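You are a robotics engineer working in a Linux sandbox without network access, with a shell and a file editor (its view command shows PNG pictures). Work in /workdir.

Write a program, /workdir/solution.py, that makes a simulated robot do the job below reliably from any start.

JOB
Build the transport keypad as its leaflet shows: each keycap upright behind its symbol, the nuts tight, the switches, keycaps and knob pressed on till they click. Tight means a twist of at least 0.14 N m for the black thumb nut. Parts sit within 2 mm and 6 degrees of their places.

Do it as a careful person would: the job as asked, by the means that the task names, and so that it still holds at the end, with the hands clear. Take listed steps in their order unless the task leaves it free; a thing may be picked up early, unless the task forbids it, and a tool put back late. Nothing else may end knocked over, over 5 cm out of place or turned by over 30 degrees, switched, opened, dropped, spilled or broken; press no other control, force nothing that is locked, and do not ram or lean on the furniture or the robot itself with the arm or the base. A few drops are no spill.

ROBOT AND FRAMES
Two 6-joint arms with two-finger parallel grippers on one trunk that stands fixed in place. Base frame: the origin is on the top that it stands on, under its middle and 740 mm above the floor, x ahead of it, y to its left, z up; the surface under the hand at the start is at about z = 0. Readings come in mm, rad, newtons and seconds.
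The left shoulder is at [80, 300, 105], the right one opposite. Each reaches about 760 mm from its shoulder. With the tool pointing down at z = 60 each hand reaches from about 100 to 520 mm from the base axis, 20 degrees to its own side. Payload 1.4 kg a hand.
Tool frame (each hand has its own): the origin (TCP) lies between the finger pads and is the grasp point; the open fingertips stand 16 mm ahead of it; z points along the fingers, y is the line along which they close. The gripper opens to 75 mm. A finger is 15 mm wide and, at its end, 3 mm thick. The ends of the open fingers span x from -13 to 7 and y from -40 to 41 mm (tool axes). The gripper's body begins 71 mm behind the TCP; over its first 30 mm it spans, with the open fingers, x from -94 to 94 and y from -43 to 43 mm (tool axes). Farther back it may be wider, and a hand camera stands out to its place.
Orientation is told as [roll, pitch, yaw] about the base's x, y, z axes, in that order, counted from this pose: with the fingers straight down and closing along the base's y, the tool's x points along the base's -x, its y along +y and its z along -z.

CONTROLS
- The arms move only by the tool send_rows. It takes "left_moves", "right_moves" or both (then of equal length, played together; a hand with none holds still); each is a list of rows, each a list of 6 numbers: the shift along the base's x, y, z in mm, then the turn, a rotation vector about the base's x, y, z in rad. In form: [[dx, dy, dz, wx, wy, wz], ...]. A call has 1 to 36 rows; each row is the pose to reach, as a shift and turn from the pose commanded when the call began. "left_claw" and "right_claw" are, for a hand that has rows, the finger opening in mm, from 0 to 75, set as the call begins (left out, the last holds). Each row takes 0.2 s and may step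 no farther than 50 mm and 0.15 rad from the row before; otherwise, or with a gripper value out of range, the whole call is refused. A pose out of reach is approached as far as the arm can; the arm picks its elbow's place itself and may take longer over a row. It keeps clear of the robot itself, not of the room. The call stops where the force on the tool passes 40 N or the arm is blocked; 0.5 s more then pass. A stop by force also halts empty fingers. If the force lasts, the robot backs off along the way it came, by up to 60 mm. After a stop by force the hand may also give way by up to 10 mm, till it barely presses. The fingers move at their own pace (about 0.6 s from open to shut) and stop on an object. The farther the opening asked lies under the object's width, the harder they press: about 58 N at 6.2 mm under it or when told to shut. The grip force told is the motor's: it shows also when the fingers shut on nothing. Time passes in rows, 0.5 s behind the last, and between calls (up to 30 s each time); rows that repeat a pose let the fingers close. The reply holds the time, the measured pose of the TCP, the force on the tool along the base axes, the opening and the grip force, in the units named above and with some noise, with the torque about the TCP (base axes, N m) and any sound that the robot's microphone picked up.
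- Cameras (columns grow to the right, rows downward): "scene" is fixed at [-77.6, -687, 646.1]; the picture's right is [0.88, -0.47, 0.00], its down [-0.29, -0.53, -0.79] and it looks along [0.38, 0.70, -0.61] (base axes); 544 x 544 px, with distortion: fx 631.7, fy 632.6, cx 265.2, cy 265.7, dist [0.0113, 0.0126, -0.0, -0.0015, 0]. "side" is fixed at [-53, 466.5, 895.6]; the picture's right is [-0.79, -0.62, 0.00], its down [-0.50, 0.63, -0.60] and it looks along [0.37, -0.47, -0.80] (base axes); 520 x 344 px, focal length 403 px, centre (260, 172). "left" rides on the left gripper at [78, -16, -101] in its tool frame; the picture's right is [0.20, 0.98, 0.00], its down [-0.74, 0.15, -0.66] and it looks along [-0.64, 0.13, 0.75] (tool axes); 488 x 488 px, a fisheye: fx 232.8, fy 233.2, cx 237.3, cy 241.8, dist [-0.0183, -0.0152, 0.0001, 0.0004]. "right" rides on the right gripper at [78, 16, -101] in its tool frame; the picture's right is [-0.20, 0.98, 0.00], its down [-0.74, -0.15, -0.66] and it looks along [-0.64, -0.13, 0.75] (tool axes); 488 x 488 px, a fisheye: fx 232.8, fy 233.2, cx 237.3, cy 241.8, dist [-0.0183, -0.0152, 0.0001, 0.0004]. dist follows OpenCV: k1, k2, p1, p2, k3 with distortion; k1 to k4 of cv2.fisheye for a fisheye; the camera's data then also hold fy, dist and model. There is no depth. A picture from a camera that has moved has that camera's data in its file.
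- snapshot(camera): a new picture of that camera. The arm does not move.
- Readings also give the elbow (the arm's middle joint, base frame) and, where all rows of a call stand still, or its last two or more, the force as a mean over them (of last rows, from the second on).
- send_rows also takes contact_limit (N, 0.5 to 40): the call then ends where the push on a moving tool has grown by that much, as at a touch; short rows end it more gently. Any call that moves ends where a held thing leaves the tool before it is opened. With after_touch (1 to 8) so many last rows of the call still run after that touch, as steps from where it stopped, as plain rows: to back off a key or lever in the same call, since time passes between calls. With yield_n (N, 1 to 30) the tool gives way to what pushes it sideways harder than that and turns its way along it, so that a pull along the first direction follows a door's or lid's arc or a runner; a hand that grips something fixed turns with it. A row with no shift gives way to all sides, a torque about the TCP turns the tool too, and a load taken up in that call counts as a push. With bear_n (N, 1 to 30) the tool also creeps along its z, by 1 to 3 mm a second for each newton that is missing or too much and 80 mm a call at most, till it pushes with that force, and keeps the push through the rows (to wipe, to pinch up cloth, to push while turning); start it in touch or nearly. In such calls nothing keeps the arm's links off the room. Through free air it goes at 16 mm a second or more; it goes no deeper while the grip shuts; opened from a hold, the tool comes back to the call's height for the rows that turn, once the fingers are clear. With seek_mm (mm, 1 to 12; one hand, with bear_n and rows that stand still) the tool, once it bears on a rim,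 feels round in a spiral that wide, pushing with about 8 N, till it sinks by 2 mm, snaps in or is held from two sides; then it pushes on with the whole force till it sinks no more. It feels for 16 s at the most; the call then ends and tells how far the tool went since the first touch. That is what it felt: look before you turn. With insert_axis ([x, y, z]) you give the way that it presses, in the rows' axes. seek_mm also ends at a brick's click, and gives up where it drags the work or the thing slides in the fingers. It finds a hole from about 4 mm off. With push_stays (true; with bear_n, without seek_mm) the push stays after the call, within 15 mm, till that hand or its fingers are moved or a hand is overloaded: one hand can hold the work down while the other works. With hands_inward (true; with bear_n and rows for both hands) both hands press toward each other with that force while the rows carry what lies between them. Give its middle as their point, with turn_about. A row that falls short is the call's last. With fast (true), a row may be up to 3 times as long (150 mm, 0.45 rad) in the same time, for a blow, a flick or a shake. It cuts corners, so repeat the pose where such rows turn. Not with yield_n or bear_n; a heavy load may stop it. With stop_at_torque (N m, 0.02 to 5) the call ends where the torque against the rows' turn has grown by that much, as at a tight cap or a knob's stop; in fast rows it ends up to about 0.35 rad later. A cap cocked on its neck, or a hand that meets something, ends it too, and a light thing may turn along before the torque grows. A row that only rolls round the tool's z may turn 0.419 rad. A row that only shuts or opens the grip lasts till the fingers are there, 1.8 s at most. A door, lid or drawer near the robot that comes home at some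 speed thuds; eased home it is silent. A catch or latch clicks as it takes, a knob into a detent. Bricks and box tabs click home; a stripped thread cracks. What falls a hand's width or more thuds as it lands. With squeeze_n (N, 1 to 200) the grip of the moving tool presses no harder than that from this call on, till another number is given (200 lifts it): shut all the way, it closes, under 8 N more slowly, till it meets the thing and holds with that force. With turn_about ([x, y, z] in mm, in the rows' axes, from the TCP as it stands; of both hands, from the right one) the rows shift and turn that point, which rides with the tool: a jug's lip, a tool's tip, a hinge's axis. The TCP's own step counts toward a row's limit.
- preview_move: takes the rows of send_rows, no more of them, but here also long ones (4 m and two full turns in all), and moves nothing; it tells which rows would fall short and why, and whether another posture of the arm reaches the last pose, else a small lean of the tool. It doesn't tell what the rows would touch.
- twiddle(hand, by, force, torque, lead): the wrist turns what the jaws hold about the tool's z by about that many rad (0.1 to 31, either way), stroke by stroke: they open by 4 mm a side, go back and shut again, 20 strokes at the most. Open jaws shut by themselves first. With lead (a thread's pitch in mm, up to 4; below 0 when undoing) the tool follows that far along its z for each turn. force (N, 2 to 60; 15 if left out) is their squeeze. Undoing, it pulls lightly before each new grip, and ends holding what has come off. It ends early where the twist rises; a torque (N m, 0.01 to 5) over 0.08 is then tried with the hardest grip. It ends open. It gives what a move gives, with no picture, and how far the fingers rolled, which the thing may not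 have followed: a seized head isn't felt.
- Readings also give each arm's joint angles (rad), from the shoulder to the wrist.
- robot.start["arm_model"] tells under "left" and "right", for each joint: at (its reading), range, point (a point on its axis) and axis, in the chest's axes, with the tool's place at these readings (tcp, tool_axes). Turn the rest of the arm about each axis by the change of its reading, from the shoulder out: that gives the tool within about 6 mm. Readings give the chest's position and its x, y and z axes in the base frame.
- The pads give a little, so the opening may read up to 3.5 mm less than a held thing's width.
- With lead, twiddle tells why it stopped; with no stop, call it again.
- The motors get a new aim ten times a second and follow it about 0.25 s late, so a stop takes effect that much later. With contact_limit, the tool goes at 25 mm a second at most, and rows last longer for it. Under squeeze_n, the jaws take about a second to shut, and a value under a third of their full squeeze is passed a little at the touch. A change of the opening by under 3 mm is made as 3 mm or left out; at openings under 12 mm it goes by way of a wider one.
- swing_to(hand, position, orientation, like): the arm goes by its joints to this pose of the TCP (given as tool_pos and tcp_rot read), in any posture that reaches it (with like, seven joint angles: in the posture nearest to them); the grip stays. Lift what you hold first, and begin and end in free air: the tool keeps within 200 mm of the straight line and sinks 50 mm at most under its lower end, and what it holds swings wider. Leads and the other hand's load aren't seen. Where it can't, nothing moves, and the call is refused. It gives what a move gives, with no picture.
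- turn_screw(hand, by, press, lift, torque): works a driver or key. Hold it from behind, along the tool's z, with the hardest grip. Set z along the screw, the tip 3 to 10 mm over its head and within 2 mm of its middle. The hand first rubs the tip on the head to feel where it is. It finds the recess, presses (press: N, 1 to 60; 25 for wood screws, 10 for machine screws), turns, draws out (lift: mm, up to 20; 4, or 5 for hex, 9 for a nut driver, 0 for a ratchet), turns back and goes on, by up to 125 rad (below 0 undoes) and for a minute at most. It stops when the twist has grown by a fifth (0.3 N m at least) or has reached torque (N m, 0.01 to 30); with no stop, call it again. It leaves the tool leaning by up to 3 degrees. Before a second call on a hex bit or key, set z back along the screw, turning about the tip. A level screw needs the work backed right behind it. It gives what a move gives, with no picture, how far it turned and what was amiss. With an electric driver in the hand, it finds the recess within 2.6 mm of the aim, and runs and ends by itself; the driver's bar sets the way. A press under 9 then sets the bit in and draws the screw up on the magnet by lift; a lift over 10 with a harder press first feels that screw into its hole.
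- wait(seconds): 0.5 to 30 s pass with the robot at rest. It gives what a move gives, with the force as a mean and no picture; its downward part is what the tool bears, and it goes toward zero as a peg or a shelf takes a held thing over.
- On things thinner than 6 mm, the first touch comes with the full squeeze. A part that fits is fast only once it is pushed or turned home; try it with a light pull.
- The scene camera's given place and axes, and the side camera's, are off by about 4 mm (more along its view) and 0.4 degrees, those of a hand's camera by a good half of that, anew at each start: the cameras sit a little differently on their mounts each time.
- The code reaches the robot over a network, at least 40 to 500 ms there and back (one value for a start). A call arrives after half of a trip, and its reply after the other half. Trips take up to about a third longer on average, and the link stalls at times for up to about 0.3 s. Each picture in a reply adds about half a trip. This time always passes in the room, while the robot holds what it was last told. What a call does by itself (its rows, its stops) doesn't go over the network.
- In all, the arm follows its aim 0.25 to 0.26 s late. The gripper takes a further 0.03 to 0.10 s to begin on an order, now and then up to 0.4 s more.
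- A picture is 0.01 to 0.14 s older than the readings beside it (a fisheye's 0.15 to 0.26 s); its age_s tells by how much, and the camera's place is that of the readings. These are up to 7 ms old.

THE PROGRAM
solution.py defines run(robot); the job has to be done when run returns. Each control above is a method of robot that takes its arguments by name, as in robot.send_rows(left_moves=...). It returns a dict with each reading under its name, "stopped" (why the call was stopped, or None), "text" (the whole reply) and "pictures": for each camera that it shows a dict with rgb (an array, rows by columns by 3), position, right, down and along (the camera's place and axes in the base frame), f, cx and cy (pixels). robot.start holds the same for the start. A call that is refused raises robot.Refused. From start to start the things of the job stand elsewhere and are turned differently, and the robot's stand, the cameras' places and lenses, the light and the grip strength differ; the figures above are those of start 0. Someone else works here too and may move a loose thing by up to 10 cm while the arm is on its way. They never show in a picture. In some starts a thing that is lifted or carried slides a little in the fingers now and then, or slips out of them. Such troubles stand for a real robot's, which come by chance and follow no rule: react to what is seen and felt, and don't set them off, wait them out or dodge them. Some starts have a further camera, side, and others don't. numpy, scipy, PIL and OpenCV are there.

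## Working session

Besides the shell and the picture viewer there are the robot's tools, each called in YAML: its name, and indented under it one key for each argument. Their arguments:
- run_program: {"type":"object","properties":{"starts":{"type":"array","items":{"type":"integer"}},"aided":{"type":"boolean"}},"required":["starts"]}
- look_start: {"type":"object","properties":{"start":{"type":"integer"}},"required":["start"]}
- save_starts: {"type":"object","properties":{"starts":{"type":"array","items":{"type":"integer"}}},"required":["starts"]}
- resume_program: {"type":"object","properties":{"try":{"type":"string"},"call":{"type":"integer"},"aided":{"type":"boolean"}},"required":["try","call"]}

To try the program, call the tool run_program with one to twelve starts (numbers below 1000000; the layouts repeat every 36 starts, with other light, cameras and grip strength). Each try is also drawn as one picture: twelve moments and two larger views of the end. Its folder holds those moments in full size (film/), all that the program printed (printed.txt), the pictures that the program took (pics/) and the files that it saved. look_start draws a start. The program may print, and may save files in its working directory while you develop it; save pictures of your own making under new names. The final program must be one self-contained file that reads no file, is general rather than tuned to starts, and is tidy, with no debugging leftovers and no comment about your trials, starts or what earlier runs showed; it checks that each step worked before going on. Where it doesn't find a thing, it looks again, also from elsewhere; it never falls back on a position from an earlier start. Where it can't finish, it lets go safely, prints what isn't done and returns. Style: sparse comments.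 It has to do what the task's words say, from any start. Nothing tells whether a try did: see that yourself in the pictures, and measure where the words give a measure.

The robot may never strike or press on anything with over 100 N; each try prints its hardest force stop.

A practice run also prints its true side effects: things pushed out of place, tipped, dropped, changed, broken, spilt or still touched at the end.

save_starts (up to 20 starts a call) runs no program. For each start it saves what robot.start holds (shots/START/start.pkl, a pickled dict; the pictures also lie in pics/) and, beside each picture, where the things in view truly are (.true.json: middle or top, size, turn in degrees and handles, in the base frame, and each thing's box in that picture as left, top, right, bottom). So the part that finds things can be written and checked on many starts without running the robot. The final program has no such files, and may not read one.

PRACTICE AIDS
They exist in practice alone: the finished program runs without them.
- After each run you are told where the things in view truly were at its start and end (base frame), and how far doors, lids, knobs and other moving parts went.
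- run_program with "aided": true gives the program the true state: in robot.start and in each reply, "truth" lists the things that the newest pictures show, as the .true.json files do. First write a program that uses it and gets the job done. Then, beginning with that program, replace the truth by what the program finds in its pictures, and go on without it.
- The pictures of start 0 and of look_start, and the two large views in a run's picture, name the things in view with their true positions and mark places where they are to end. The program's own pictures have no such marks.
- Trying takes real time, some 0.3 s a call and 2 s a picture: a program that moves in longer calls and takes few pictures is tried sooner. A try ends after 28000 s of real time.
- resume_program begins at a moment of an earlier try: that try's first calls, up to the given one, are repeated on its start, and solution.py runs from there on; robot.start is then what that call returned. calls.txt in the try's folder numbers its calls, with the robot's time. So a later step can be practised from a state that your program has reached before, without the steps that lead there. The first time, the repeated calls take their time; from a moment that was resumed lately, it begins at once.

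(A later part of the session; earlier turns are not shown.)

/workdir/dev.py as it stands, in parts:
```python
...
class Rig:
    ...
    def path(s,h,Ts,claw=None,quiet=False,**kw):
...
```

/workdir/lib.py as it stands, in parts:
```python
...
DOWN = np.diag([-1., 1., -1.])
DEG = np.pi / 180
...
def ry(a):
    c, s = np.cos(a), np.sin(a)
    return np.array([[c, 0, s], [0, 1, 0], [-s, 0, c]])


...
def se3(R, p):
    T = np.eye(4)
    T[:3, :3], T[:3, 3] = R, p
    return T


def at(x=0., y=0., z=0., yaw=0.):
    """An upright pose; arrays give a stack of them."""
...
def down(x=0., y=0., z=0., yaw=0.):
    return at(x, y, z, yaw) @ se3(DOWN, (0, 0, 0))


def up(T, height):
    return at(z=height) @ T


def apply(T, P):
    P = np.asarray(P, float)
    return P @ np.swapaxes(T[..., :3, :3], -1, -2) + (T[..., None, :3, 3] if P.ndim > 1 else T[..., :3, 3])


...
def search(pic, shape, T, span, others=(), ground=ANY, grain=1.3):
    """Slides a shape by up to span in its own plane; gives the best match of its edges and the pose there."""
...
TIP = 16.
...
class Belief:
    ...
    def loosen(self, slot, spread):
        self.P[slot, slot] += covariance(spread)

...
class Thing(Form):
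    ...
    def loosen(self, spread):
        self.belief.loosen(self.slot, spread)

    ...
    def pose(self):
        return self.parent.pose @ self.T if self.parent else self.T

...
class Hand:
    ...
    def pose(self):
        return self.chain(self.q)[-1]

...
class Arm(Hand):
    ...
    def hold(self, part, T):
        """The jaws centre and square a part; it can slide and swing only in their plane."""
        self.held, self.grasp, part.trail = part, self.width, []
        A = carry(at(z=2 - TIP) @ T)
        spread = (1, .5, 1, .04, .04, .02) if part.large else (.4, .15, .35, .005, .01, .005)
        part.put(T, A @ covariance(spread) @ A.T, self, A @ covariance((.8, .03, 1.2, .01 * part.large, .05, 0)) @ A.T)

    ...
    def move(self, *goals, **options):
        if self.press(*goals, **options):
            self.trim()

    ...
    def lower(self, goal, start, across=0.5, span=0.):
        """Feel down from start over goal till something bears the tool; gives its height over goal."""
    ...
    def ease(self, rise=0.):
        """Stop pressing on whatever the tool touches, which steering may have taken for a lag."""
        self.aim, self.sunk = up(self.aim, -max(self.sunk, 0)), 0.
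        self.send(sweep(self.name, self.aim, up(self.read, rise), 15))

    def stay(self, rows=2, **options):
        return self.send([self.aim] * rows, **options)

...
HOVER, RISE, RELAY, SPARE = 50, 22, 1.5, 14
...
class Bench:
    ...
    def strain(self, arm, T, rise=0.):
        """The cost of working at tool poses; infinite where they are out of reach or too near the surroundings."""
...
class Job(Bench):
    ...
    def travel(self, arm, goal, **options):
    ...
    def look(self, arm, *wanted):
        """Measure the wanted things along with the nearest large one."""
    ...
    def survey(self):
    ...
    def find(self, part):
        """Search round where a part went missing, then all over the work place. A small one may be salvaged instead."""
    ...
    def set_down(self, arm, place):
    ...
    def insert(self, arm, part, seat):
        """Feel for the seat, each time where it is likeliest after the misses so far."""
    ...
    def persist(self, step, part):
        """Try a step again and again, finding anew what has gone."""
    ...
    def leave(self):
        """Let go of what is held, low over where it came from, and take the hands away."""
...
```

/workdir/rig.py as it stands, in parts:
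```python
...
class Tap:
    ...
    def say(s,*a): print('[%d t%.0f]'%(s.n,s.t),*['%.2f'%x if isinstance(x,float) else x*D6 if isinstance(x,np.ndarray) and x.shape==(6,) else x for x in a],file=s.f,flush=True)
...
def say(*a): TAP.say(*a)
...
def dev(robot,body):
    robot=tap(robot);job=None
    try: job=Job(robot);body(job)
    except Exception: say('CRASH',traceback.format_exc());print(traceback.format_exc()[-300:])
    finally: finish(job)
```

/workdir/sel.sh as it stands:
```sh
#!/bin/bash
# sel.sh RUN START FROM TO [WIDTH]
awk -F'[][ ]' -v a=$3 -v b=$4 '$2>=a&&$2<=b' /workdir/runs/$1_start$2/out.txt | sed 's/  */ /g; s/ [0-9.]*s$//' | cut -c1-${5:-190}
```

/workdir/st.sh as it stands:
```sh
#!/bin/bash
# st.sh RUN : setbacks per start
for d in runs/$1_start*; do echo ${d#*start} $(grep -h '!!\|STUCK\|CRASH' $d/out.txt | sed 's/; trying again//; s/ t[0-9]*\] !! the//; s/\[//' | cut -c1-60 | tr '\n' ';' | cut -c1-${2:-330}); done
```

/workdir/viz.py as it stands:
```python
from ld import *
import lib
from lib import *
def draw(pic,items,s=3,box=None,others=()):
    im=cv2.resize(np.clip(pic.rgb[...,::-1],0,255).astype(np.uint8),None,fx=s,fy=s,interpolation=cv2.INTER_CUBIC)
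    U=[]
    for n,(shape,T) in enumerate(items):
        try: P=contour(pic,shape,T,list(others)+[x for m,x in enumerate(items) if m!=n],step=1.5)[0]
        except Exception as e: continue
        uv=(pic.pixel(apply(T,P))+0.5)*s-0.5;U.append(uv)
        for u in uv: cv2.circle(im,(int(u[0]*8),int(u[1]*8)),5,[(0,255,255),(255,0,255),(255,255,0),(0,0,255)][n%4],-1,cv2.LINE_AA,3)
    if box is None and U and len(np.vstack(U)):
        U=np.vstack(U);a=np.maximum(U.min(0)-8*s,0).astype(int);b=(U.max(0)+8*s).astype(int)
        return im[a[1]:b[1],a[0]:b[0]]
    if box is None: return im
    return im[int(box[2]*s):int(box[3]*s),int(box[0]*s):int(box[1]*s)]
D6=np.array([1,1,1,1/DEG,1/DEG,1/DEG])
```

```bash
cd /workdir && ./sel.sh 029 449 162 193 170 | grep -v route; python3 show.py -z 29:449 165 167 174 177 179 195
```

```text
[162 t326] l 12 {'claw': 75.0} [266.4 38.6 92.2] y-83.5 t0.6 F [-0.1 0.6 -0. ] Tz 0.00 w 75.00 0.10
[163 t326] fit board 0.60 229 s2 [-0.25 -0.83 -0.23 -0.01 -0.04 -0.02] sd [0.65 0.61 0.54]
[163 t326] fit plate 0.67 311 s7 [ 2.26 -0.52 -4.52 -30.79 -0.51 1.27] sd [10.13 10.08 8.01]
[163 t326] # spot [259. 179. 8.] -0.39 None 4.14
[163 t326] # spot [353. 177. 0.] -0.20 None 31.21
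[163 t326] # spot [329. 177. 0.] -0.22 None 1.38
[163 t326] # spot [301. 175. 0.] -0.13 (array([31., 31., 16.]), array([nan, nan, nan])) -1.88
[163 t326] == pick left plate ((0), (84)) cpu115
[164 t340] l 9 {'claw': 23.0} [261.7 79.4 47.8] y-110.0 t30.6 F [ 0.9 -0.8 -0. ] Tz 0.03 w 25.00 0.10
[165 t340] fit base 0.75 6 s1 [-0.47 0.51 -0.11 0.03 0.04 -0.08] sd [0.65 0.59 0.56]
[165 t340] fit base 0.73 6 s0 [-0.09 -0.51 -0.06 0.01 -0.01 -1.28] sd [2.1 2.09 0.56]
[165 t340] fit base 0.76 6 s0 [ 1.02 -0.17 -0.03 0. -0. -2.14] sd [8.03 8.02 0.56]
[165 t340] fit plate 0.83 438 s12 [-0.57 -1.13 -0.58 1.77 0.31 0.15] sd [0.61 0.63 0.84]
[166 t345] l 5 [262.9 79.7 36.4] y-110.0 t29.7 F [0.3 0.1 0.8] Tz -0.01 w 21.90 0.00
[167 t345] fit plate 0.76 396 s14 [-0.11 0.22 -0.11 -0.87 0.29 -0.14] sd [0.35 0.37 0.35]
[168 t346] l 1 [262.6 80.5 26.2] y-109.3 t29.5 F [ 1. -0.8 1.6] Tz 0.03 w 21.90 0.00
[169 t347] l 1 [262.5 80.1 25.6] y-109.3 t29.5 F [-0.3 0.6 2.4] Tz 0.00 w 22.10 0.60
[170 t348] l 1 [262.5 80.1 25.6] y-109.3 t29.5 F [-1. 0.8 2. ] Tz -0.04 w 22.10 0.70
[171 t350] l 6 {'n': 30, 'claw': 0.0} [263. 79.6 25.7] y-109.3 t29.6 F [0.1 0.6 1.7] Tz 0.06 w 7.50 37.00
[171 t350] # grip plate -1.50 [-0.26 0.54 -0.36 -0.07 0.08 -0.22]
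[172 t351] l 5 [261.6 80.5 40.4] y-109.0 t29.3 F [-1.3 0. -2.9] Tz 0.01 w 0.60 0.00 stopped in row 4 (left hand): the held thing left the tool; the commanded pose is now 
[172 t351] !! the plate slipped out; trying again
[173 t352] l 1 [260.9 80.8 53.2] y-108.7 t29.2 F [-0.6 0.2 -2.1] Tz 0.01 w 0.60 0.00
[173 t352] == fit_on plate cpu118
[173 t352] == find plate cpu118
[174 t355] l 9 {'claw': 75.0} [272.3 51.5 86. ] y-81.9 t1.0 F [-1.4 2.4 -1. ] Tz 0.00 w 75.00 0.00
[175 t355] fit board 0.61 217 s4 [ 0.11 -0.82 -0.46 0.2 0.03 0.16] sd [0.56 0.55 0.51]
[175 t355] fit plate 0.81 369 s8 [ 22.36 1.23 6.26 -20.3 0.38 -1.58] sd [10.13 10.04 8.01]
[175 t355] # spot [240. 178. 8.] -0.38 None 4.11
[175 t355] # spot [346. 178. 0.] -0.21 None 29.33
[175 t355] # spot [320. 178. 0.] -0.20 (array([31., 31., 16.]), array([nan, nan, nan])) 2.74
[175 t355] # spot [298. 176. 0.] -0.16 (array([31., 31., 16.]), array([nan, nan, nan])) 0.43
[175 t355] # spot [376. 180. 0.] -0.21 None -156.07
[175 t355] == pick left plate ((0), (84)) cpu132
[176 t371] l 9 {'claw': 23.0} [261.7 82. 43.7] y-109.5 t19.7 F [ 0.4 -0.5 -0. ] Tz -0.02 w 23.40 0.00
[177 t371] fit base 0.69 25 s2 [-0.86 0.32 0.04 0.01 0.16 -0.1 ] sd [0.58 0.53 0.52]
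[177 t371] fit plate 0.85 438 s14 [-0.2 -1.48 -1.07 0.51 -0. 0.08] sd [0.39 0.38 0.58]
[178 t375] l 5 [265.2 81. 34. ] y-109.2 t19.9 F [-0.4 0.3 0.5] Tz 0.03 w 23.40 0.10
[179 t375] fit plate 0.76 394 s18 [ 0.93 0.75 0.36 -0.7 -0.08 -0.02] sd [0.31 0.42 0.36]
[180 t376] l 1 [264.3 81.6 24.4] y-109.3 t19.8 F [0.1 0.7 1.3] Tz 0.08 w 23.40 0.20
[181 t377] l 1 [265.2 82. 24.4] y-109.3 t20.7 F [ 0.6 -2.9 1.5] Tz 0.07 w 23.40 0.10
[182 t378] l 1 [265.3 81.4 24.2] y-109.4 t20.6 F [-0.6 2.6 2.8] Tz -0.02 w 23.40 0.10
[183 t378] l 1 [265.4 81.4 24.1] y-109.4 t20.6 F [-1.6 1.2 3.6] Tz -0.01 w 23.40 0.20
[184 t379] l 1 [265.1 81.4 24. ] y-109.4 t20.6 F [-0.4 1.6 4.6] Tz -0.04 w 23.40 0.10
[185 t380] l 1 [265.1 81.3 23.9] y-109.4 t20.6 F [-0.9 1.6 5.5] Tz -0.03 w 23.40 0.90
[186 t381] l 1 [265.1 81.3 23.9] y-109.4 t20.6 F [-0.4 1.7 5.6] Tz -0.03 w 23.40 0.20
[187 t382] l 3 [265.2 81.3 23.9] y-109.4 t20.6 F [-1.1 1.6 6. ] Tz -0.02 w 23.40 0.00
[188 t383] l 3 [265.4 80.9 24.1] y-109.2 t20.3 F [-1.7 2.9 5.9] Tz -0.02 w 23.20 0.10
[189 t384] l 3 [265.5 81.1 23.9] y-109.2 t20.3 F [-0.4 1.2 8. ] Tz 0.00 w 23.20 0.10
[190 t385] l 3 [265.5 81.3 23.8] y-109.3 t20.4 F [1. 0. 9.] Tz 0.01 w 23.20 0.00
[191 t387] l 3 [265.4 81.3 23.7] y-109.3 t20.4 F [-0.4 1.1 9.9] Tz 0.01 w 23.20 0.10
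[192 t389] l 6 {'n': 30, 'claw': 0.0} [265.7 82.6 23.4] y-109.6 t20.2 F [-0.6 0.8 8.7] Tz 0.00 w 0.00 40.70
[192 t389] # grip plate -9.00 [ 0.81 0.11 -0.86 -0.31 0.13 0.25]
[193 t391] l 3 {'claw': 23.0} [265.1 83.2 24.5] y-109.5 t20.1 F [ 0.6 -0.3 0.7] Tz -0.01 w 23.00 0.10
[193 t391] !! the plate is not held right; trying againTraceback (most recent call last):
  File "/workdir/show.py", line 27, in <module>
    v=V[int(n)];kinds=[d[0] for d in v['drawn']]
      ~^^^^^^^^
KeyError: 174
```

```bash
cd /workdir && python3 show.py -s 29:449 163 165 167 175 177 179
```

```text
(no output)
```

View /workdir/v/a.png

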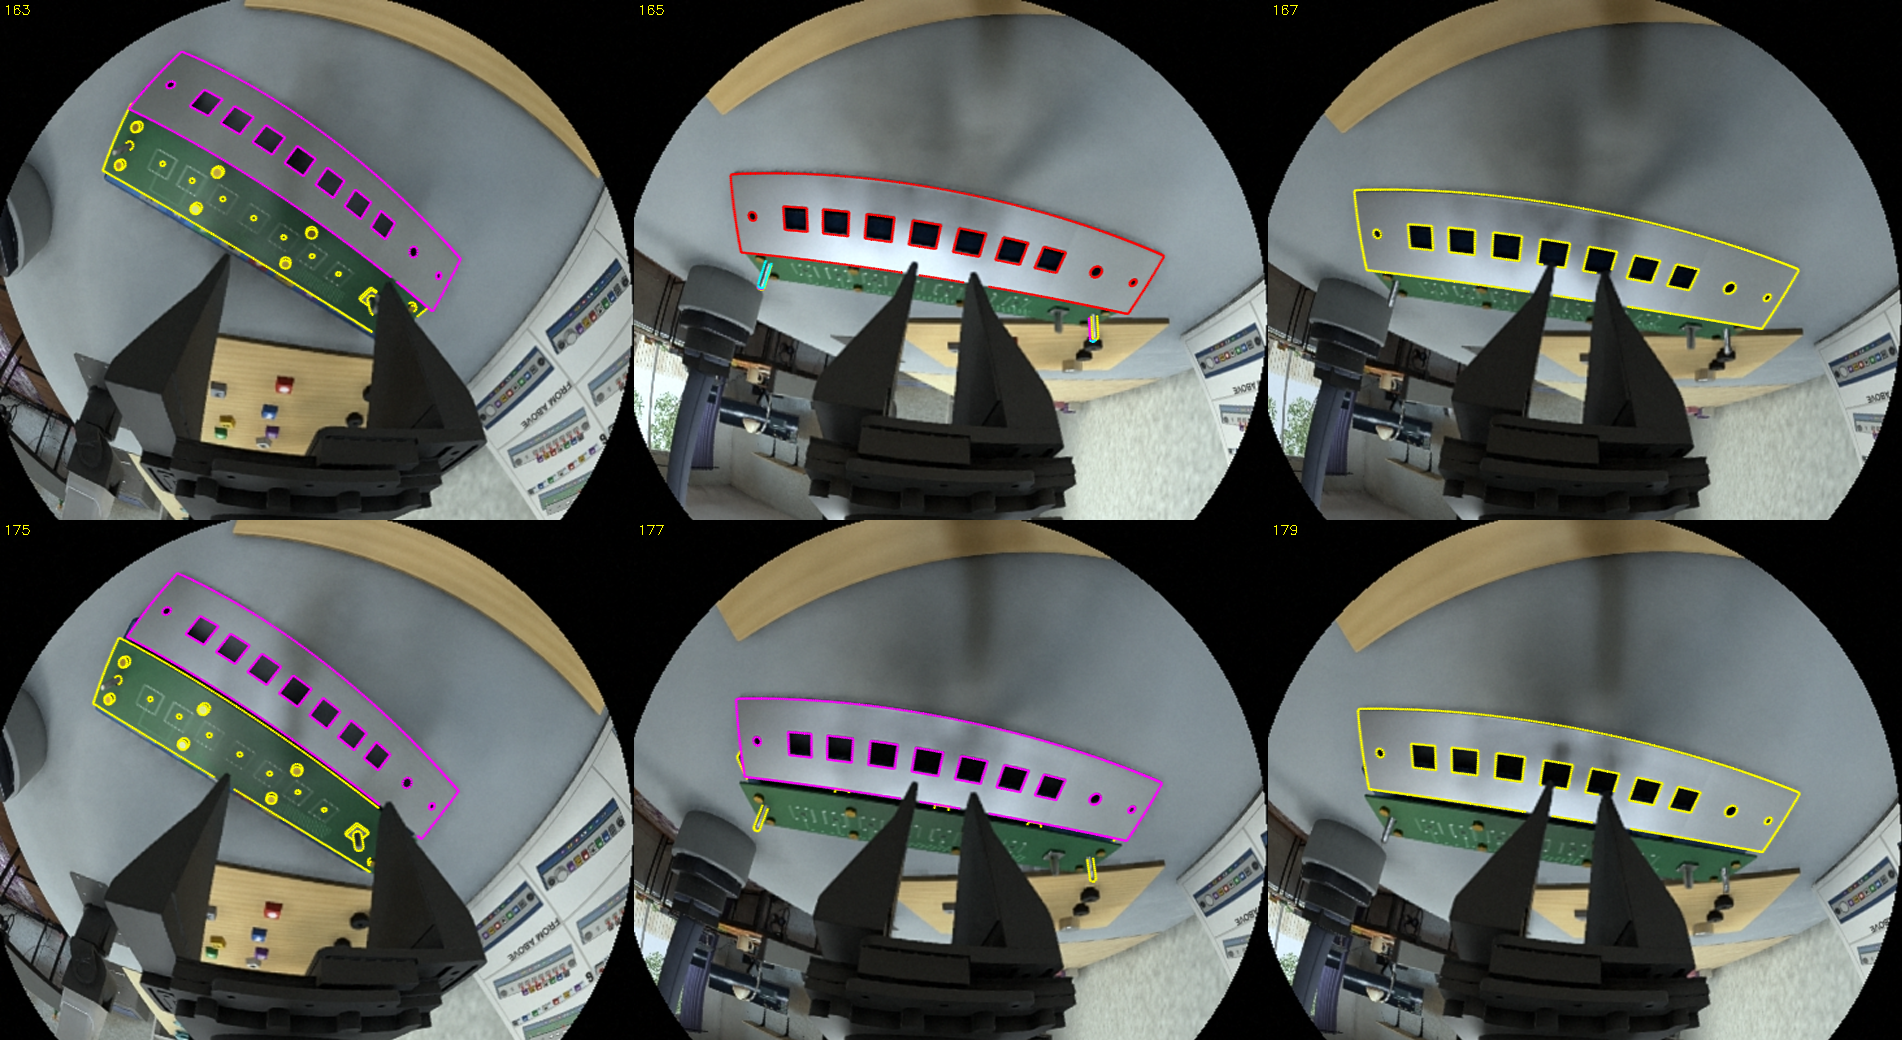

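```bash
cd /workdir && cat > t67.py <<'EOF'
import glob,re
for f in sorted(glob.glob('runs/0[12]*/out.txt')):
    L=open(f).read().split('\n');g=None;drop=False
    for i,l in enumerate(L):
        if '# grip' in l: g=i;drop=False
        if 'DROP' in l: drop=True
        if 'slipped out' in l and not drop and g is not None:
            w=L[g].split()
            if float(w[5])<-1.1 and w[4]=='plate': continue
            mv=[x for x in L[g:i+1] if re.match(r'\[\d+ t\d+\] [lr] ',x)]
            print(f[5:17],w[4],w[0],'->',l.split()[0],w[1],l.split()[1],len(mv),re.sub(' +',' ',mv[-1])[10:50], re.search(r'row \d+',mv[-1]) and re.search(r'row \d+',mv[-1])[0])
EOF
python3 t67.py | tail -32
```

```text
018_start278 board [69 -> [79 t158] t180] 7 l 1 [166.5 37.6 49.3] y-122.3 t12.4 F [  row 1
021_start293 base [45 -> [50 t115] t122] 5 l 33 [256.1 79.6 74.4] y-6.4 t0.9 F [ 0. row 10
021_start293 plate [120 -> [122 t226] t231] 2  l 36 [383.1 387.1 87.9] y-90.7 t0.6 F [ row 5
021_start293 white [712 -> [713 t1150] t1155] 1 ] r 25 [234. -77.6 89.2] y23.6 t0.4 F [- row 17
023_start297 yellow [126 -> [137 t224] t244] 9  r 6 {'n': 30, 'claw': 0.0} [ 331.6 -204 None
024_start330 base [47 -> [50 t100] t106] 3 r 13 [239.8 -89. 66.7] y7.9 t1.0 F [ 0.7 row 10
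024_start336 switch [968 -> [969 t1408] t1412] 1 ] l 23 [246.1 133.3 72.6] y-3.2 t0.7 F [ row 17
024_start336 white [1028 -> [1029 t1497] t1501] 1 1] r 15 [232.3 58.8 67.3] y10.0 t0.5 F [ row 15
025_start376 switch [782 -> [783 t1099] t1104] 1 ] l 21 [194.9 -26.1 77.3] y39.9 t0.7 F [ None
025_start377 plate [96 -> [99 t175] t182] 3 l 25 [334.6 173.4 90.7] y-54.7 t0.8 F [  row 13
025_start387 yellow [736 -> [741 t1135] t1144] 4 ] r 1 [248. -69.7 62.7] y21.0 t0.4 F [ 0 row 1
028_start415 plate [106 -> [109 t206] t214] 3  l 29 [335.5 156.1 89.4] y27.9 t0.7 F [  row 16
028_start416 board [77 -> [78 t172] t174] 1 l 5 [438.4 267.2 47.7] y-70.3 t11.6 F [- row 5
028_start416 plate [140 -> [141 t287] t290] 1  l 5 [372.2 313. 51.9] y90.3 t0.2 F [-0. row 5
028_start416 nut [670 -> [827 t1115] t1429] 133 ] r 5 [ 204.3 -191.9 65.8] y-41.7 t3.1 F None
028_start419 board [74 -> [77 t178] t186] 3 l 19 [323.1 465.7 83. ] y28.9 t6.8 F [-1 row 12
028_start419 plate [117 -> [120 t265] t272] 3  l 30 [331.4 344.5 89. ] y-78.6 t0.6 F [ row 8
028_start426 plate [121 -> [124 t240] t248] 3  l 28 [312.5 141.8 88.5] y-45.8 t0.4 F [ row 18
029_start449 base [46 -> [47 t111] t114] 1 l 5 [323. 39. 45.7] y-13.8 t0.0 F [ 0.1  row 5
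029_start452 board [114 -> [117 t240] t245] 3  l 20 [258.4 130.3 91.7] y-10.7 t0.6 F [ row 5
029_start452 plate [158 -> [160 t312] t314] 2  l 1 [370.7 319.8 54.2] y90.6 t0.4 F [ 0 None
```

```bash
cd /workdir && ./sel.sh 029 458 100 112 150 | grep -v 'route\|spot'; python3 show.py -s 29:458 104 106 108 110 112 114
```

```text
[100 t224] l 1 {'claw': 57.2} [250.3 71.6 84. ] y-30.3 t0.3 F [ 1. -1. 0.2] Tz 0.05 w 57.40 0.20
[101 t227] l 3 {'claw': 0.0} [251. 72. 84.5] y-30.3 t0.2 F [ 0.1 -0.1 -0.2] Tz 0.01 w 0.00 44.60
[101 t227] DROP board [251. 70. 77.] [ 3. 29. 77.]
[101 t227] !! the board slipped out; trying again
[102 t229] l 3 [252.1 71.3 100.3] y-30.3 t0.4 F [-0.8 -1.1 -1.4] Tz 0.03 w 0.00 44.60
[102 t229] == fit_on board cpu56
[102 t229] == find board cpu56
[103 t232] l 11 {'claw': 75.0} [254.7 46.3 91.7] y-84.1 t0.2 F [ 0.4 -0.6 0.4] Tz -0.02 w 75.10 0.00
[104 t232] fit base 0.83 472 s2 [ 0.24 -0.56 -0.46 -0.23 -0.15 0.14] sd [0.66 0.6 0.52]
[104 t232] fit base 0.83 472 s0 [ 0.02 -0.07 -0.19 -0.11 -0.05 0.04] sd [0.17 0.17 0.28]
[104 t232] fit board 0.47 193 s3 [15.97 0.57 -4.73 1.38 -3.02 0.67] sd [10.14 10.1 8.01]
[104 t232] fit board 0.47 193 s2 [15.97 0.57 -4.73 1.38 -3.02 0.67] sd [10.34 10.3 8.01]
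[104 t232] fit board 0.47 193 s2 [15.98 0.57 -4.73 1.37 -3.01 0.67] sd [12.92 12.89 8.01]
[105 t245] l 10 {'claw': 75.0} [337. 63.2 91.9] y-40.8 t11.4 F [-1.7 1.3 -0.8] Tz -0.01 w 75.10 0.00
[106 t245] fit base 0.76 271 s5 [ 0.09 -0.31 -1.29 0.13 -0.1 0.15] sd [0.61 0.62 0.56]
[106 t245] fit base 0.76 271 s1 [ 0.04 -0.18 -0.46 0. -0.07 0.05] sd [0.24 0.19 0.33]
[106 t245] fit board 0.48 139 s4 [-21.99 0.12 -2.38 -0.24 2.08 0.51] sd [10.14 10.1 8.01]
[106 t245] fit board 0.48 139 s4 [-22. 0.12 -2.39 -0.24 2.08 0.51] sd [10.34 10.3 8.01]
[106 t245] fit board 0.48 138 s3 [-22.02 0.12 -2.38 -0.25 2.07 0.51] sd [12.92 12.89 8.01]
[107 t256] l 8 {'claw': 75.0} [205.1 58. 86.9] y-27.8 t0.6 F [ 1.4 -1.7 0.7] Tz 0.02 w 75.10 0.10
[108 t256] fit base 0.85 509 s6 [-0.46 -0.46 0.93 -0.09 0.29 -0.16] sd [0.59 0.55 0.46]
[108 t256] fit base 0.85 509 s1 [-0.2 -0.06 0.4 -0.01 0.13 -0.03] sd [0.26 0.16 0.3 ]
[108 t256] fit board 0.45 120 s5 [21.81 0.49 -4.04 -0.53 -3.16 -1.73] sd [10.14 10.1 8. ]
[108 t256] fit board 0.45 120 s4 [21.81 0.48 -4.04 -0.53 -3.16 -1.73] sd [10.34 10.3 8. ]
[108 t256] fit board 0.45 120 s3 [21.81 0.49 -4.04 -0.53 -3.16 -1.73] sd [12.92 12.89 8. ]
[109 t268] l 9 {'claw': 75.0} [258.6 144.7 87.5] y-68.5 t0.3 F [ 0.6 -1.8 0.6] Tz -0.01 w 75.10 0.00
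[110 t268] fit base 0.78 295 s0 [-0.07 -0.08 0.05 -0.1 -0.01 -0.02] sd [0.66 0.55 0.55]
[110 t268] fit base 0.78 295 s0 [-0.01 -0.02 -0.02 -0.06 -0.01 0. ] sd [0.17 0.21 0.25]
[110 t268] fit board 0.34 112 s9 [-26.13 4.63 11.44 -3.35 -6.22 1.63] sd [10.14 10.1 8. ]
[110 t268] fit board 0.34 112 s9 [-26.13 4.63 11.45 -3.35 -6.22 1.63] sd [10.33 10.3 8. ]
[110 t268] fit board 0.34 112 s7 [-26.16 4.64 11.41 -3.5 -6.26 1.64] sd [12.92 12.88 8. ]
[110 t268] # unlike switch [0.11]
[110 t268] fit switch 0.77 76 s8 [-4.11 -4.76 12.67 0.81 -1.04 0.94] sd [0.71 0.69 0.52]
[111 t280] l 10 {'claw': 75.0} [258.2 -35.8 91.1] y-59.9 t11.7 F [-1.1 1.7 -0.4] Tz -0.02 w 75.10 0.10
[112 t280] fit base 0.89 392 s2 [ 0.29 -0.02 0.42 0.02 0.17 0.02] sd [0.63 0.59 0.55]
[112 t280] fit base 0.89 392 s0 [ 0.01 -0.02 0.11 0.01 0.11 0.02] sd [0.22 0.17 0.32]
[112 t280] fit board 0.45 97 s4 [19.83 2.37 0.22 -4.25 -1.9 2.29] sd [10.14 10.09 8.01]
[112 t280] fit board 0.45 96 s4 [21.15 2.57 0.54 -4.02 -1.51 2.02] sd [10.33 10.29 8.01]
[112 t280] fit board 0.45 96 s3 [21.61 2.53 0.55 -3.83 -1.34 1.9 ] sd [12.91 12.88 8.01]
```

View /workdir/v/a.png

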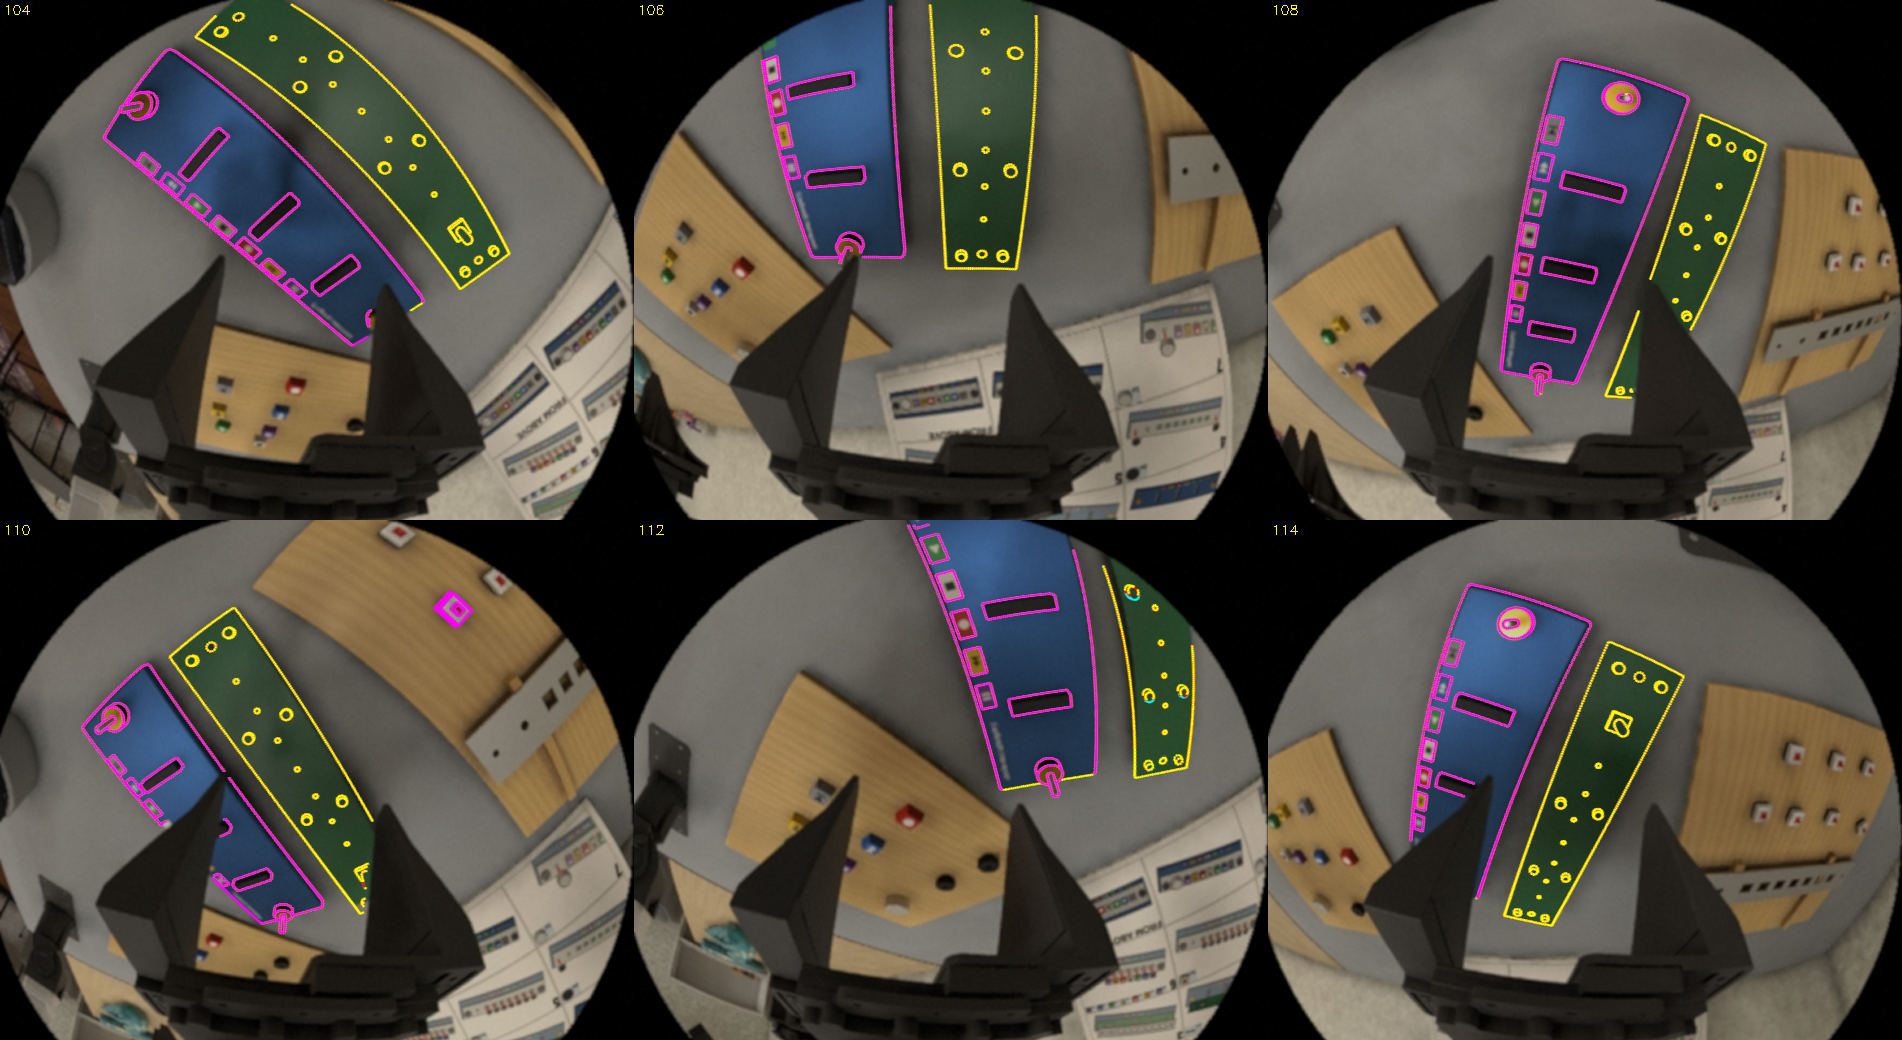

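```bash
cd /workdir && cat > dev_web.py <<'EOF'
import sys; sys.path.insert(0,'/workdir')
from rig import *
Tap.limit=900
def body(job):
    rng=np.random.default_rng(int(abs(job.arms[0].read[0,3])*100)+int(abs(job.arms[1].read[1,3])*100))
    job.survey();job.persist(job.set_base,job.base);job.persist(job.mount,job.board)
    p=job.plate;arm=job.arms[0];T=[(a,d) for a in(-28,-18,-9,0,12) for d in(-1.5,0,1.5,3)];rng.shuffle(T)
    for pitch,dx in T:
      try:
        if p.T is None: job.find(p)
        G=np.array([at(x,0,0,yaw+np.pi/2)@at(-dx)@se3(ry(pitch*DEG),(0,0,0))@down(z=TIP) for x in(-6.5,-29.5) for yaw in(0,np.pi)])
        c=job.strain(arm,p.pose@G,RISE)
        if np.isinf(c.min()): say('WEB none',pitch);continue
        g=G[c.argmin()]
        job.travel(arm,up(p.pose@g,RISE),claw=23);job.look(arm,p)
        arm.move(up(p.pose@g,8),step=10,hold=2);job.look(arm,p)
        goal=p.pose@g;h=arm.lower(goal,3,.5);p.loosen(p.play);job.look(arm,p)
        F=inv(p.pose@g@at(z=TIP)@se3(DOWN,(0,0,0))@se3(ry(-pitch*DEG),(0,0,0)));tip=apply(F@arm.pose,(0,0,TIP))
        arm.ease(0);arm.stay(6,claw=0,squeeze_n=30);w=arm.width;held=False
        if w>5:
            p.origin=p.pose;arm.hold(p,inv(arm.pose)@p.pose)
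            try:
                arm.move(up(arm.pose,RISE),step=10);P=arm.pose;arm.move(up(P,20));arm.move(P);held=True
            except Setback: pass
        say('WEB',pitch,dx,'h',h,'dx',float(dx-tip[0]),'depth',float(-tip[2]),'w',w,held)
        if held: job.set_down(arm,p.origin)
        else: arm.stay(3,claw=23);arm.move(up(arm.pose,RISE))
      except Setback as e: say('!!',e)
      except Stuck as e: break
    job.leave()
def run(robot): dev(robot,body)
EOF
cp dev_web.py solution.py
```

```text
(no output)
```

run_program:
  starts: [432,455,464]
  aided: true

```text
start 432: the program ran to its end; ended at 759 s after 643 calls; force stops 0; side effects: none; picture: runs/030_start432/film.png
truly, at the start (base frame, mm): keypad base middle [314.0, -1.0, 20.0], turned 154.0 degrees; circuit board middle [488.0, 269.0, 21.0], turned 162.0 degrees; switch plate middle [379.0, 267.0, 19.0], turned -90.0 degrees; black thumb nut middle [437.0, -205.0, 15.0], turned 101.0 degrees; black thumb nut middle [436.0, -249.0, 15.0], turned 99.0 degrees; key switch middle [291.0, 351.0, 16.0], turned -90.0 degrees; key switch middle [291.0, 295.0, 16.0], turned -90.0 degrees; key switch middle [291.0, 239.0, 16.0], turned -90.0 degrees; key switch middle [291.0, 183.0, 16.0], turned -90.0 degrees; key switch middle [231.0, 323.0, 16.0], turned -90.0 degrees; key switch middle [242.0, 282.0, 16.0], turned 165.0 degrees; key switch middle [231.0, 211.0, 16.0], turned -90.0 degrees; grey keycap middle [252.0, -225.0, 13.0], turned -94.0 degrees; blue keycap middle [320.0, -257.0, 13.0], turned -94.0 degrees; green keycap middle [252.0, -343.0, 13.0], turned -21.0 degrees; white keycap middle [312.0, -369.0, 13.0], turned -94.0 degrees
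truly, at the end (base frame, mm): keypad base middle [221.0, -46.0, 20.0], turned 30.0 degrees; circuit board middle [221.0, -46.0, 30.0], turned 30.0 degrees; switch plate middle [377.0, 252.0, 19.0], turned -91.0 degrees; black thumb nut middle [437.0, -205.0, 15.0], turned 101.0 degrees; black thumb nut middle [436.0, -249.0, 15.0], turned 99.0 degrees; key switch middle [291.0, 351.0, 16.0], turned -90.0 degrees; key switch middle [291.0, 295.0, 16.0], turned -90.0 degrees; key switch middle [291.0, 239.0, 16.0], turned -90.0 degrees; key switch middle [291.0, 183.0, 16.0], turned -90.0 degrees; key switch middle [231.0, 323.0, 16.0], turned -90.0 degrees; key switch middle [242.0, 282.0, 16.0], turned 165.0 degrees; key switch middle [231.0, 211.0, 16.0], turned -90.0 degrees; grey keycap middle [252.0, -225.0, 13.0], turned -94.0 degrees; blue keycap middle [320.0, -257.0, 13.0], turned -94.0 degrees; green keycap middle [252.0, -343.0, 13.0], turned -21.0 degrees; white keycap middle [312.0, -369.0, 13.0], turned -94.0 degrees

start 455: the program ran to its end; ended at 666 s after 605 calls; force stops 0; side effects: none; picture: runs/030_start455/film.png
truly, at the start (base frame, mm): keypad base middle [220.0, 62.0, 20.0], turned -28.0 degrees; circuit board middle [460.0, 466.0, 26.0], turned 29.0 degrees; switch plate middle [335.0, 387.0, 19.0], turned -89.0 degrees; black thumb nut middle [352.0, -132.0, 15.0], turned -177.0 degrees; black thumb nut middle [356.0, -192.0, 15.0], turned -177.0 degrees; key switch middle [255.0, 452.0, 16.0], turned 138.0 degrees; key switch middle [246.0, 414.0, 16.0], turned -89.0 degrees; key switch middle [247.0, 358.0, 16.0], turned -89.0 degrees; key switch middle [248.0, 302.0, 16.0], turned -89.0 degrees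; key switch middle [204.0, 425.0, 16.0], turned 140.0 degrees; key switch middle [187.0, 386.0, 16.0], turned -89.0 degrees; key switch middle [187.0, 330.0, 16.0], turned -89.0 degrees; grey keycap middle [190.0, -175.0, 13.0], turned -87.0 degrees; blue keycap middle [265.0, -215.0, 13.0], turned -163.0 degrees; green keycap middle [196.0, -287.0, 13.0], turned -87.0 degrees; white keycap middle [267.0, -311.0, 13.0], turned -87.0 degrees
truly, at the end (base frame, mm): keypad base middle [244.0, 26.0, 20.0], turned -31.0 degrees; circuit board middle [244.0, 25.0, 30.0], turned -32.0 degrees; switch plate middle [348.0, 382.0, 19.0], turned -90.0 degrees; black thumb nut middle [352.0, -132.0, 15.0], turned -177.0 degrees; black thumb nut middle [356.0, -192.0, 15.0], turned -177.0 degrees; key switch middle [255.0, 452.0, 16.0], turned 138.0 degrees; key switch middle [247.0, 414.0, 16.0], turned -89.0 degrees; key switch middle [247.0, 358.0, 16.0], turned -89.0 degrees; key switch middle [248.0, 302.0, 16.0], turned -89.0 degrees; key switch middle [204.0, 425.0, 16.0], turned 140.0 degrees; key switch middle [187.0, 386.0, 16.0], turned -89.0 degrees; grey keycap middle [190.0, -175.0, 13.0], turned -87.0 degrees; blue keycap middle [265.0, -215.0, 13.0], turned -163.0 degrees; green keycap middle [196.0, -287.0, 13.0], turned -87.0 degrees; white keycap middle [267.0, -311.0, 13.0], turned -87.0 degrees; red keycap middle [255.0, -125.0, 13.0], turned -172.0 degrees

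start 464: the program ran to its end; ended at 659 s after 567 calls; force stops 0; side effects: none; picture: runs/030_start464/film.png
truly, at the start (base frame, mm): keypad base middle [298.0, 81.0, 20.0], turned 13.0 degrees; circuit board middle [446.0, 415.0, 28.0], turned 173.0 degrees; switch plate middle [380.0, 336.0, 19.0], turned -89.0 degrees; black thumb nut middle [396.0, -142.0, 15.0], turned 180.0 degrees; black thumb nut middle [396.0, -202.0, 15.0], turned 180.0 degrees; key switch middle [280.0, 413.0, 16.0], turned -17.0 degrees; key switch middle [291.0, 362.0, 16.0], turned -88.0 degrees; key switch middle [293.0, 306.0, 16.0], turned -88.0 degrees; key switch middle [294.0, 250.0, 16.0], turned -88.0 degrees; key switch middle [211.0, 400.0, 16.0], turned 23.0 degrees; key switch middle [227.0, 318.0, 16.0], turned -40.0 degrees; key switch middle [233.0, 276.0, 16.0], turned -88.0 degrees; grey keycap middle [231.0, -175.0, 13.0], turned -90.0 degrees; blue keycap middle [301.0, -203.0, 13.0], turned -90.0 degrees; green keycap middle [225.0, -274.0, 13.0], turned 67.0 degrees; white keycap middle [301.0, -315.0, 13.0], turned -90.0 degrees
truly, at the end (base frame, mm): keypad base middle [245.0, 21.0, 20.0], turned 148.0 degrees; circuit board middle [245.0, 20.0, 30.0], turned 148.0 degrees; switch plate middle [386.0, 347.0, 19.0], turned -88.0 degrees; black thumb nut middle [396.0, -142.0, 15.0], turned 180.0 degrees; black thumb nut middle [396.0, -202.0, 15.0], turned 180.0 degrees; key switch middle [280.0, 413.0, 16.0], turned -17.0 degrees; key switch middle [291.0, 362.0, 16.0], turned -88.0 degrees; key switch middle [293.0, 306.0, 16.0], turned -88.0 degrees; key switch middle [294.0, 250.0, 16.0], turned -88.0 degrees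; key switch middle [211.0, 401.0, 16.0], turned 23.0 degrees; key switch middle [227.0, 318.0, 16.0], turned -40.0 degrees; key switch middle [234.0, 276.0, 16.0], turned -88.0 degrees; grey keycap middle [231.0, -175.0, 13.0], turned -90.0 degrees; blue keycap middle [301.0, -203.0, 13.0], turned -90.0 degrees; green keycap middle [225.0, -274.0, 13.0], turned 67.0 degrees; white keycap middle [301.0, -315.0, 13.0], turned -90.0 degrees
```

```bash
cd /workdir; grep -h 'WEB' runs/030_*/out.txt | cut -d' ' -f4- | sort -k1,1n -k2,2n | awk '{printf "%s %s: dx%.1f d%.1f w%s %s | ",$1,$2,$6,$8,$10,substr($11,1,1); if(NR%3==0)print ""}'; ./st.sh 030
```

```text
-28 -1.50: dx-2.7 d2.7 w7.60 T | -28 -1.50: dx-2.5 d3.0 w7.50 T | -28 -1.50: dx-2.6 d3.1 w7.60 T | 
-28 0: dx-2.3 d3.0 w7.60 T | -28 0: dx-2.2 d3.1 w7.50 T | -28 0: dx-2.6 d3.4 w7.60 T | 
-28 1.50: dx-2.1 d3.1 w7.60 T | -28 1.50: dx-2.2 d3.1 w7.60 T | -28 1.50: dx-2.1 d2.8 w7.60 T | 
-28 3: dx2.0 d-2.5 w0.00 F | -28 3: dx2.1 d-2.5 w0.00 F | -28 3: dx2.1 d-3.2 w0.00 F | 
-18 -1.50: dx-1.2 d2.0 w7.60 T | -18 -1.50: dx-2.5 d2.1 w7.50 T | -18 -1.50: dx-1.6 d2.6 w7.60 T | 
-18 0: dx-0.7 d2.4 w7.60 T | -18 0: dx-0.6 d2.9 w7.50 T | -18 0: dx-1.6 d2.8 w7.60 T | 
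-18 1.50: dx-0.4 d2.2 w7.60 T | -18 1.50: dx-0.7 d2.6 w7.60 T | -18 1.50: dx1.8 d-1.4 w0.00 F | 
-18 3: dx3.0 d-1.5 w0.00 F | -18 3: dx3.4 d-1.4 w0.00 F | -18 3: dx2.6 d-1.9 w0.00 F | 
-9 -1.50: dx-2.2 d1.1 w7.60 T | -9 -1.50: dx-1.1 d1.7 w7.60 F | -9 -1.50: dx-2.3 d1.6 w7.60 T | 
-9 0: dx-0.8 d1.8 w7.60 T | -9 0: dx-1.0 d1.8 w7.50 T | -9 0: dx-0.6 d4.0 w7.60 T | 
-9 1.50: dx-0.3 d3.8 w7.60 T | -9 1.50: dx-0.1 d4.1 w7.60 T | -9 1.50: dx-0.1 d4.0 w7.50 T | 
-9 3: dx3.1 d-0.5 w0.00 F | -9 3: dx3.0 d-0.9 w0.00 F | -9 3: dx2.1 d-0.8 w0.00 F | 
0 -1.50: dx-0.7 d0.1 w0.00 F | 0 -1.50: dx-0.6 d0.1 w0.00 F | 0 -1.50: dx-1.2 d0.3 w0.00 F | 
0 0: dx-0.6 d0.5 w0.00 F | 0 0: dx0.5 d2.6 w7.60 T | 0 0: dx0.1 d2.9 w7.60 T | 
0 1.50: dx1.1 d0.3 w0.00 F | 0 1.50: dx1.4 d0.5 w0.00 F | 0 1.50: dx0.7 d2.9 w7.60 T | 
0 3: dx3.6 d0.1 w0.00 F | 0 3: dx2.5 d0.3 w0.00 F | 0 3: dx2.9 d0.3 w0.00 F | 
12 -1.50: dx-2.2 d-0.8 w0.20 F | 12 -1.50: dx-2.1 d-1.1 w7.30 F | 12 -1.50: dx-1.4 d-1.1 w0.00 F | 
12 0: dx1.1 d1.4 w7.60 T | 12 0: dx-1.7 d-0.9 w0.00 F | 12 0: dx-0.4 d-1.1 w0.00 F | 
12 1.50: dx2.2 d1.3 w7.60 T | 12 1.50: dx1.3 d1.9 w7.50 T | 12 1.50: dx2.9 d1.8 w7.60 T | 
12 3: dx2.9 d1.1 w7.60 T | 12 3: dx4.0 d1.3 w7.60 T | 12 3: dx2.3 d1.6 w7.50 T | 
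432 318 plate did not stay;377 plate did not stay;413 plate did not stay;
455
464
```

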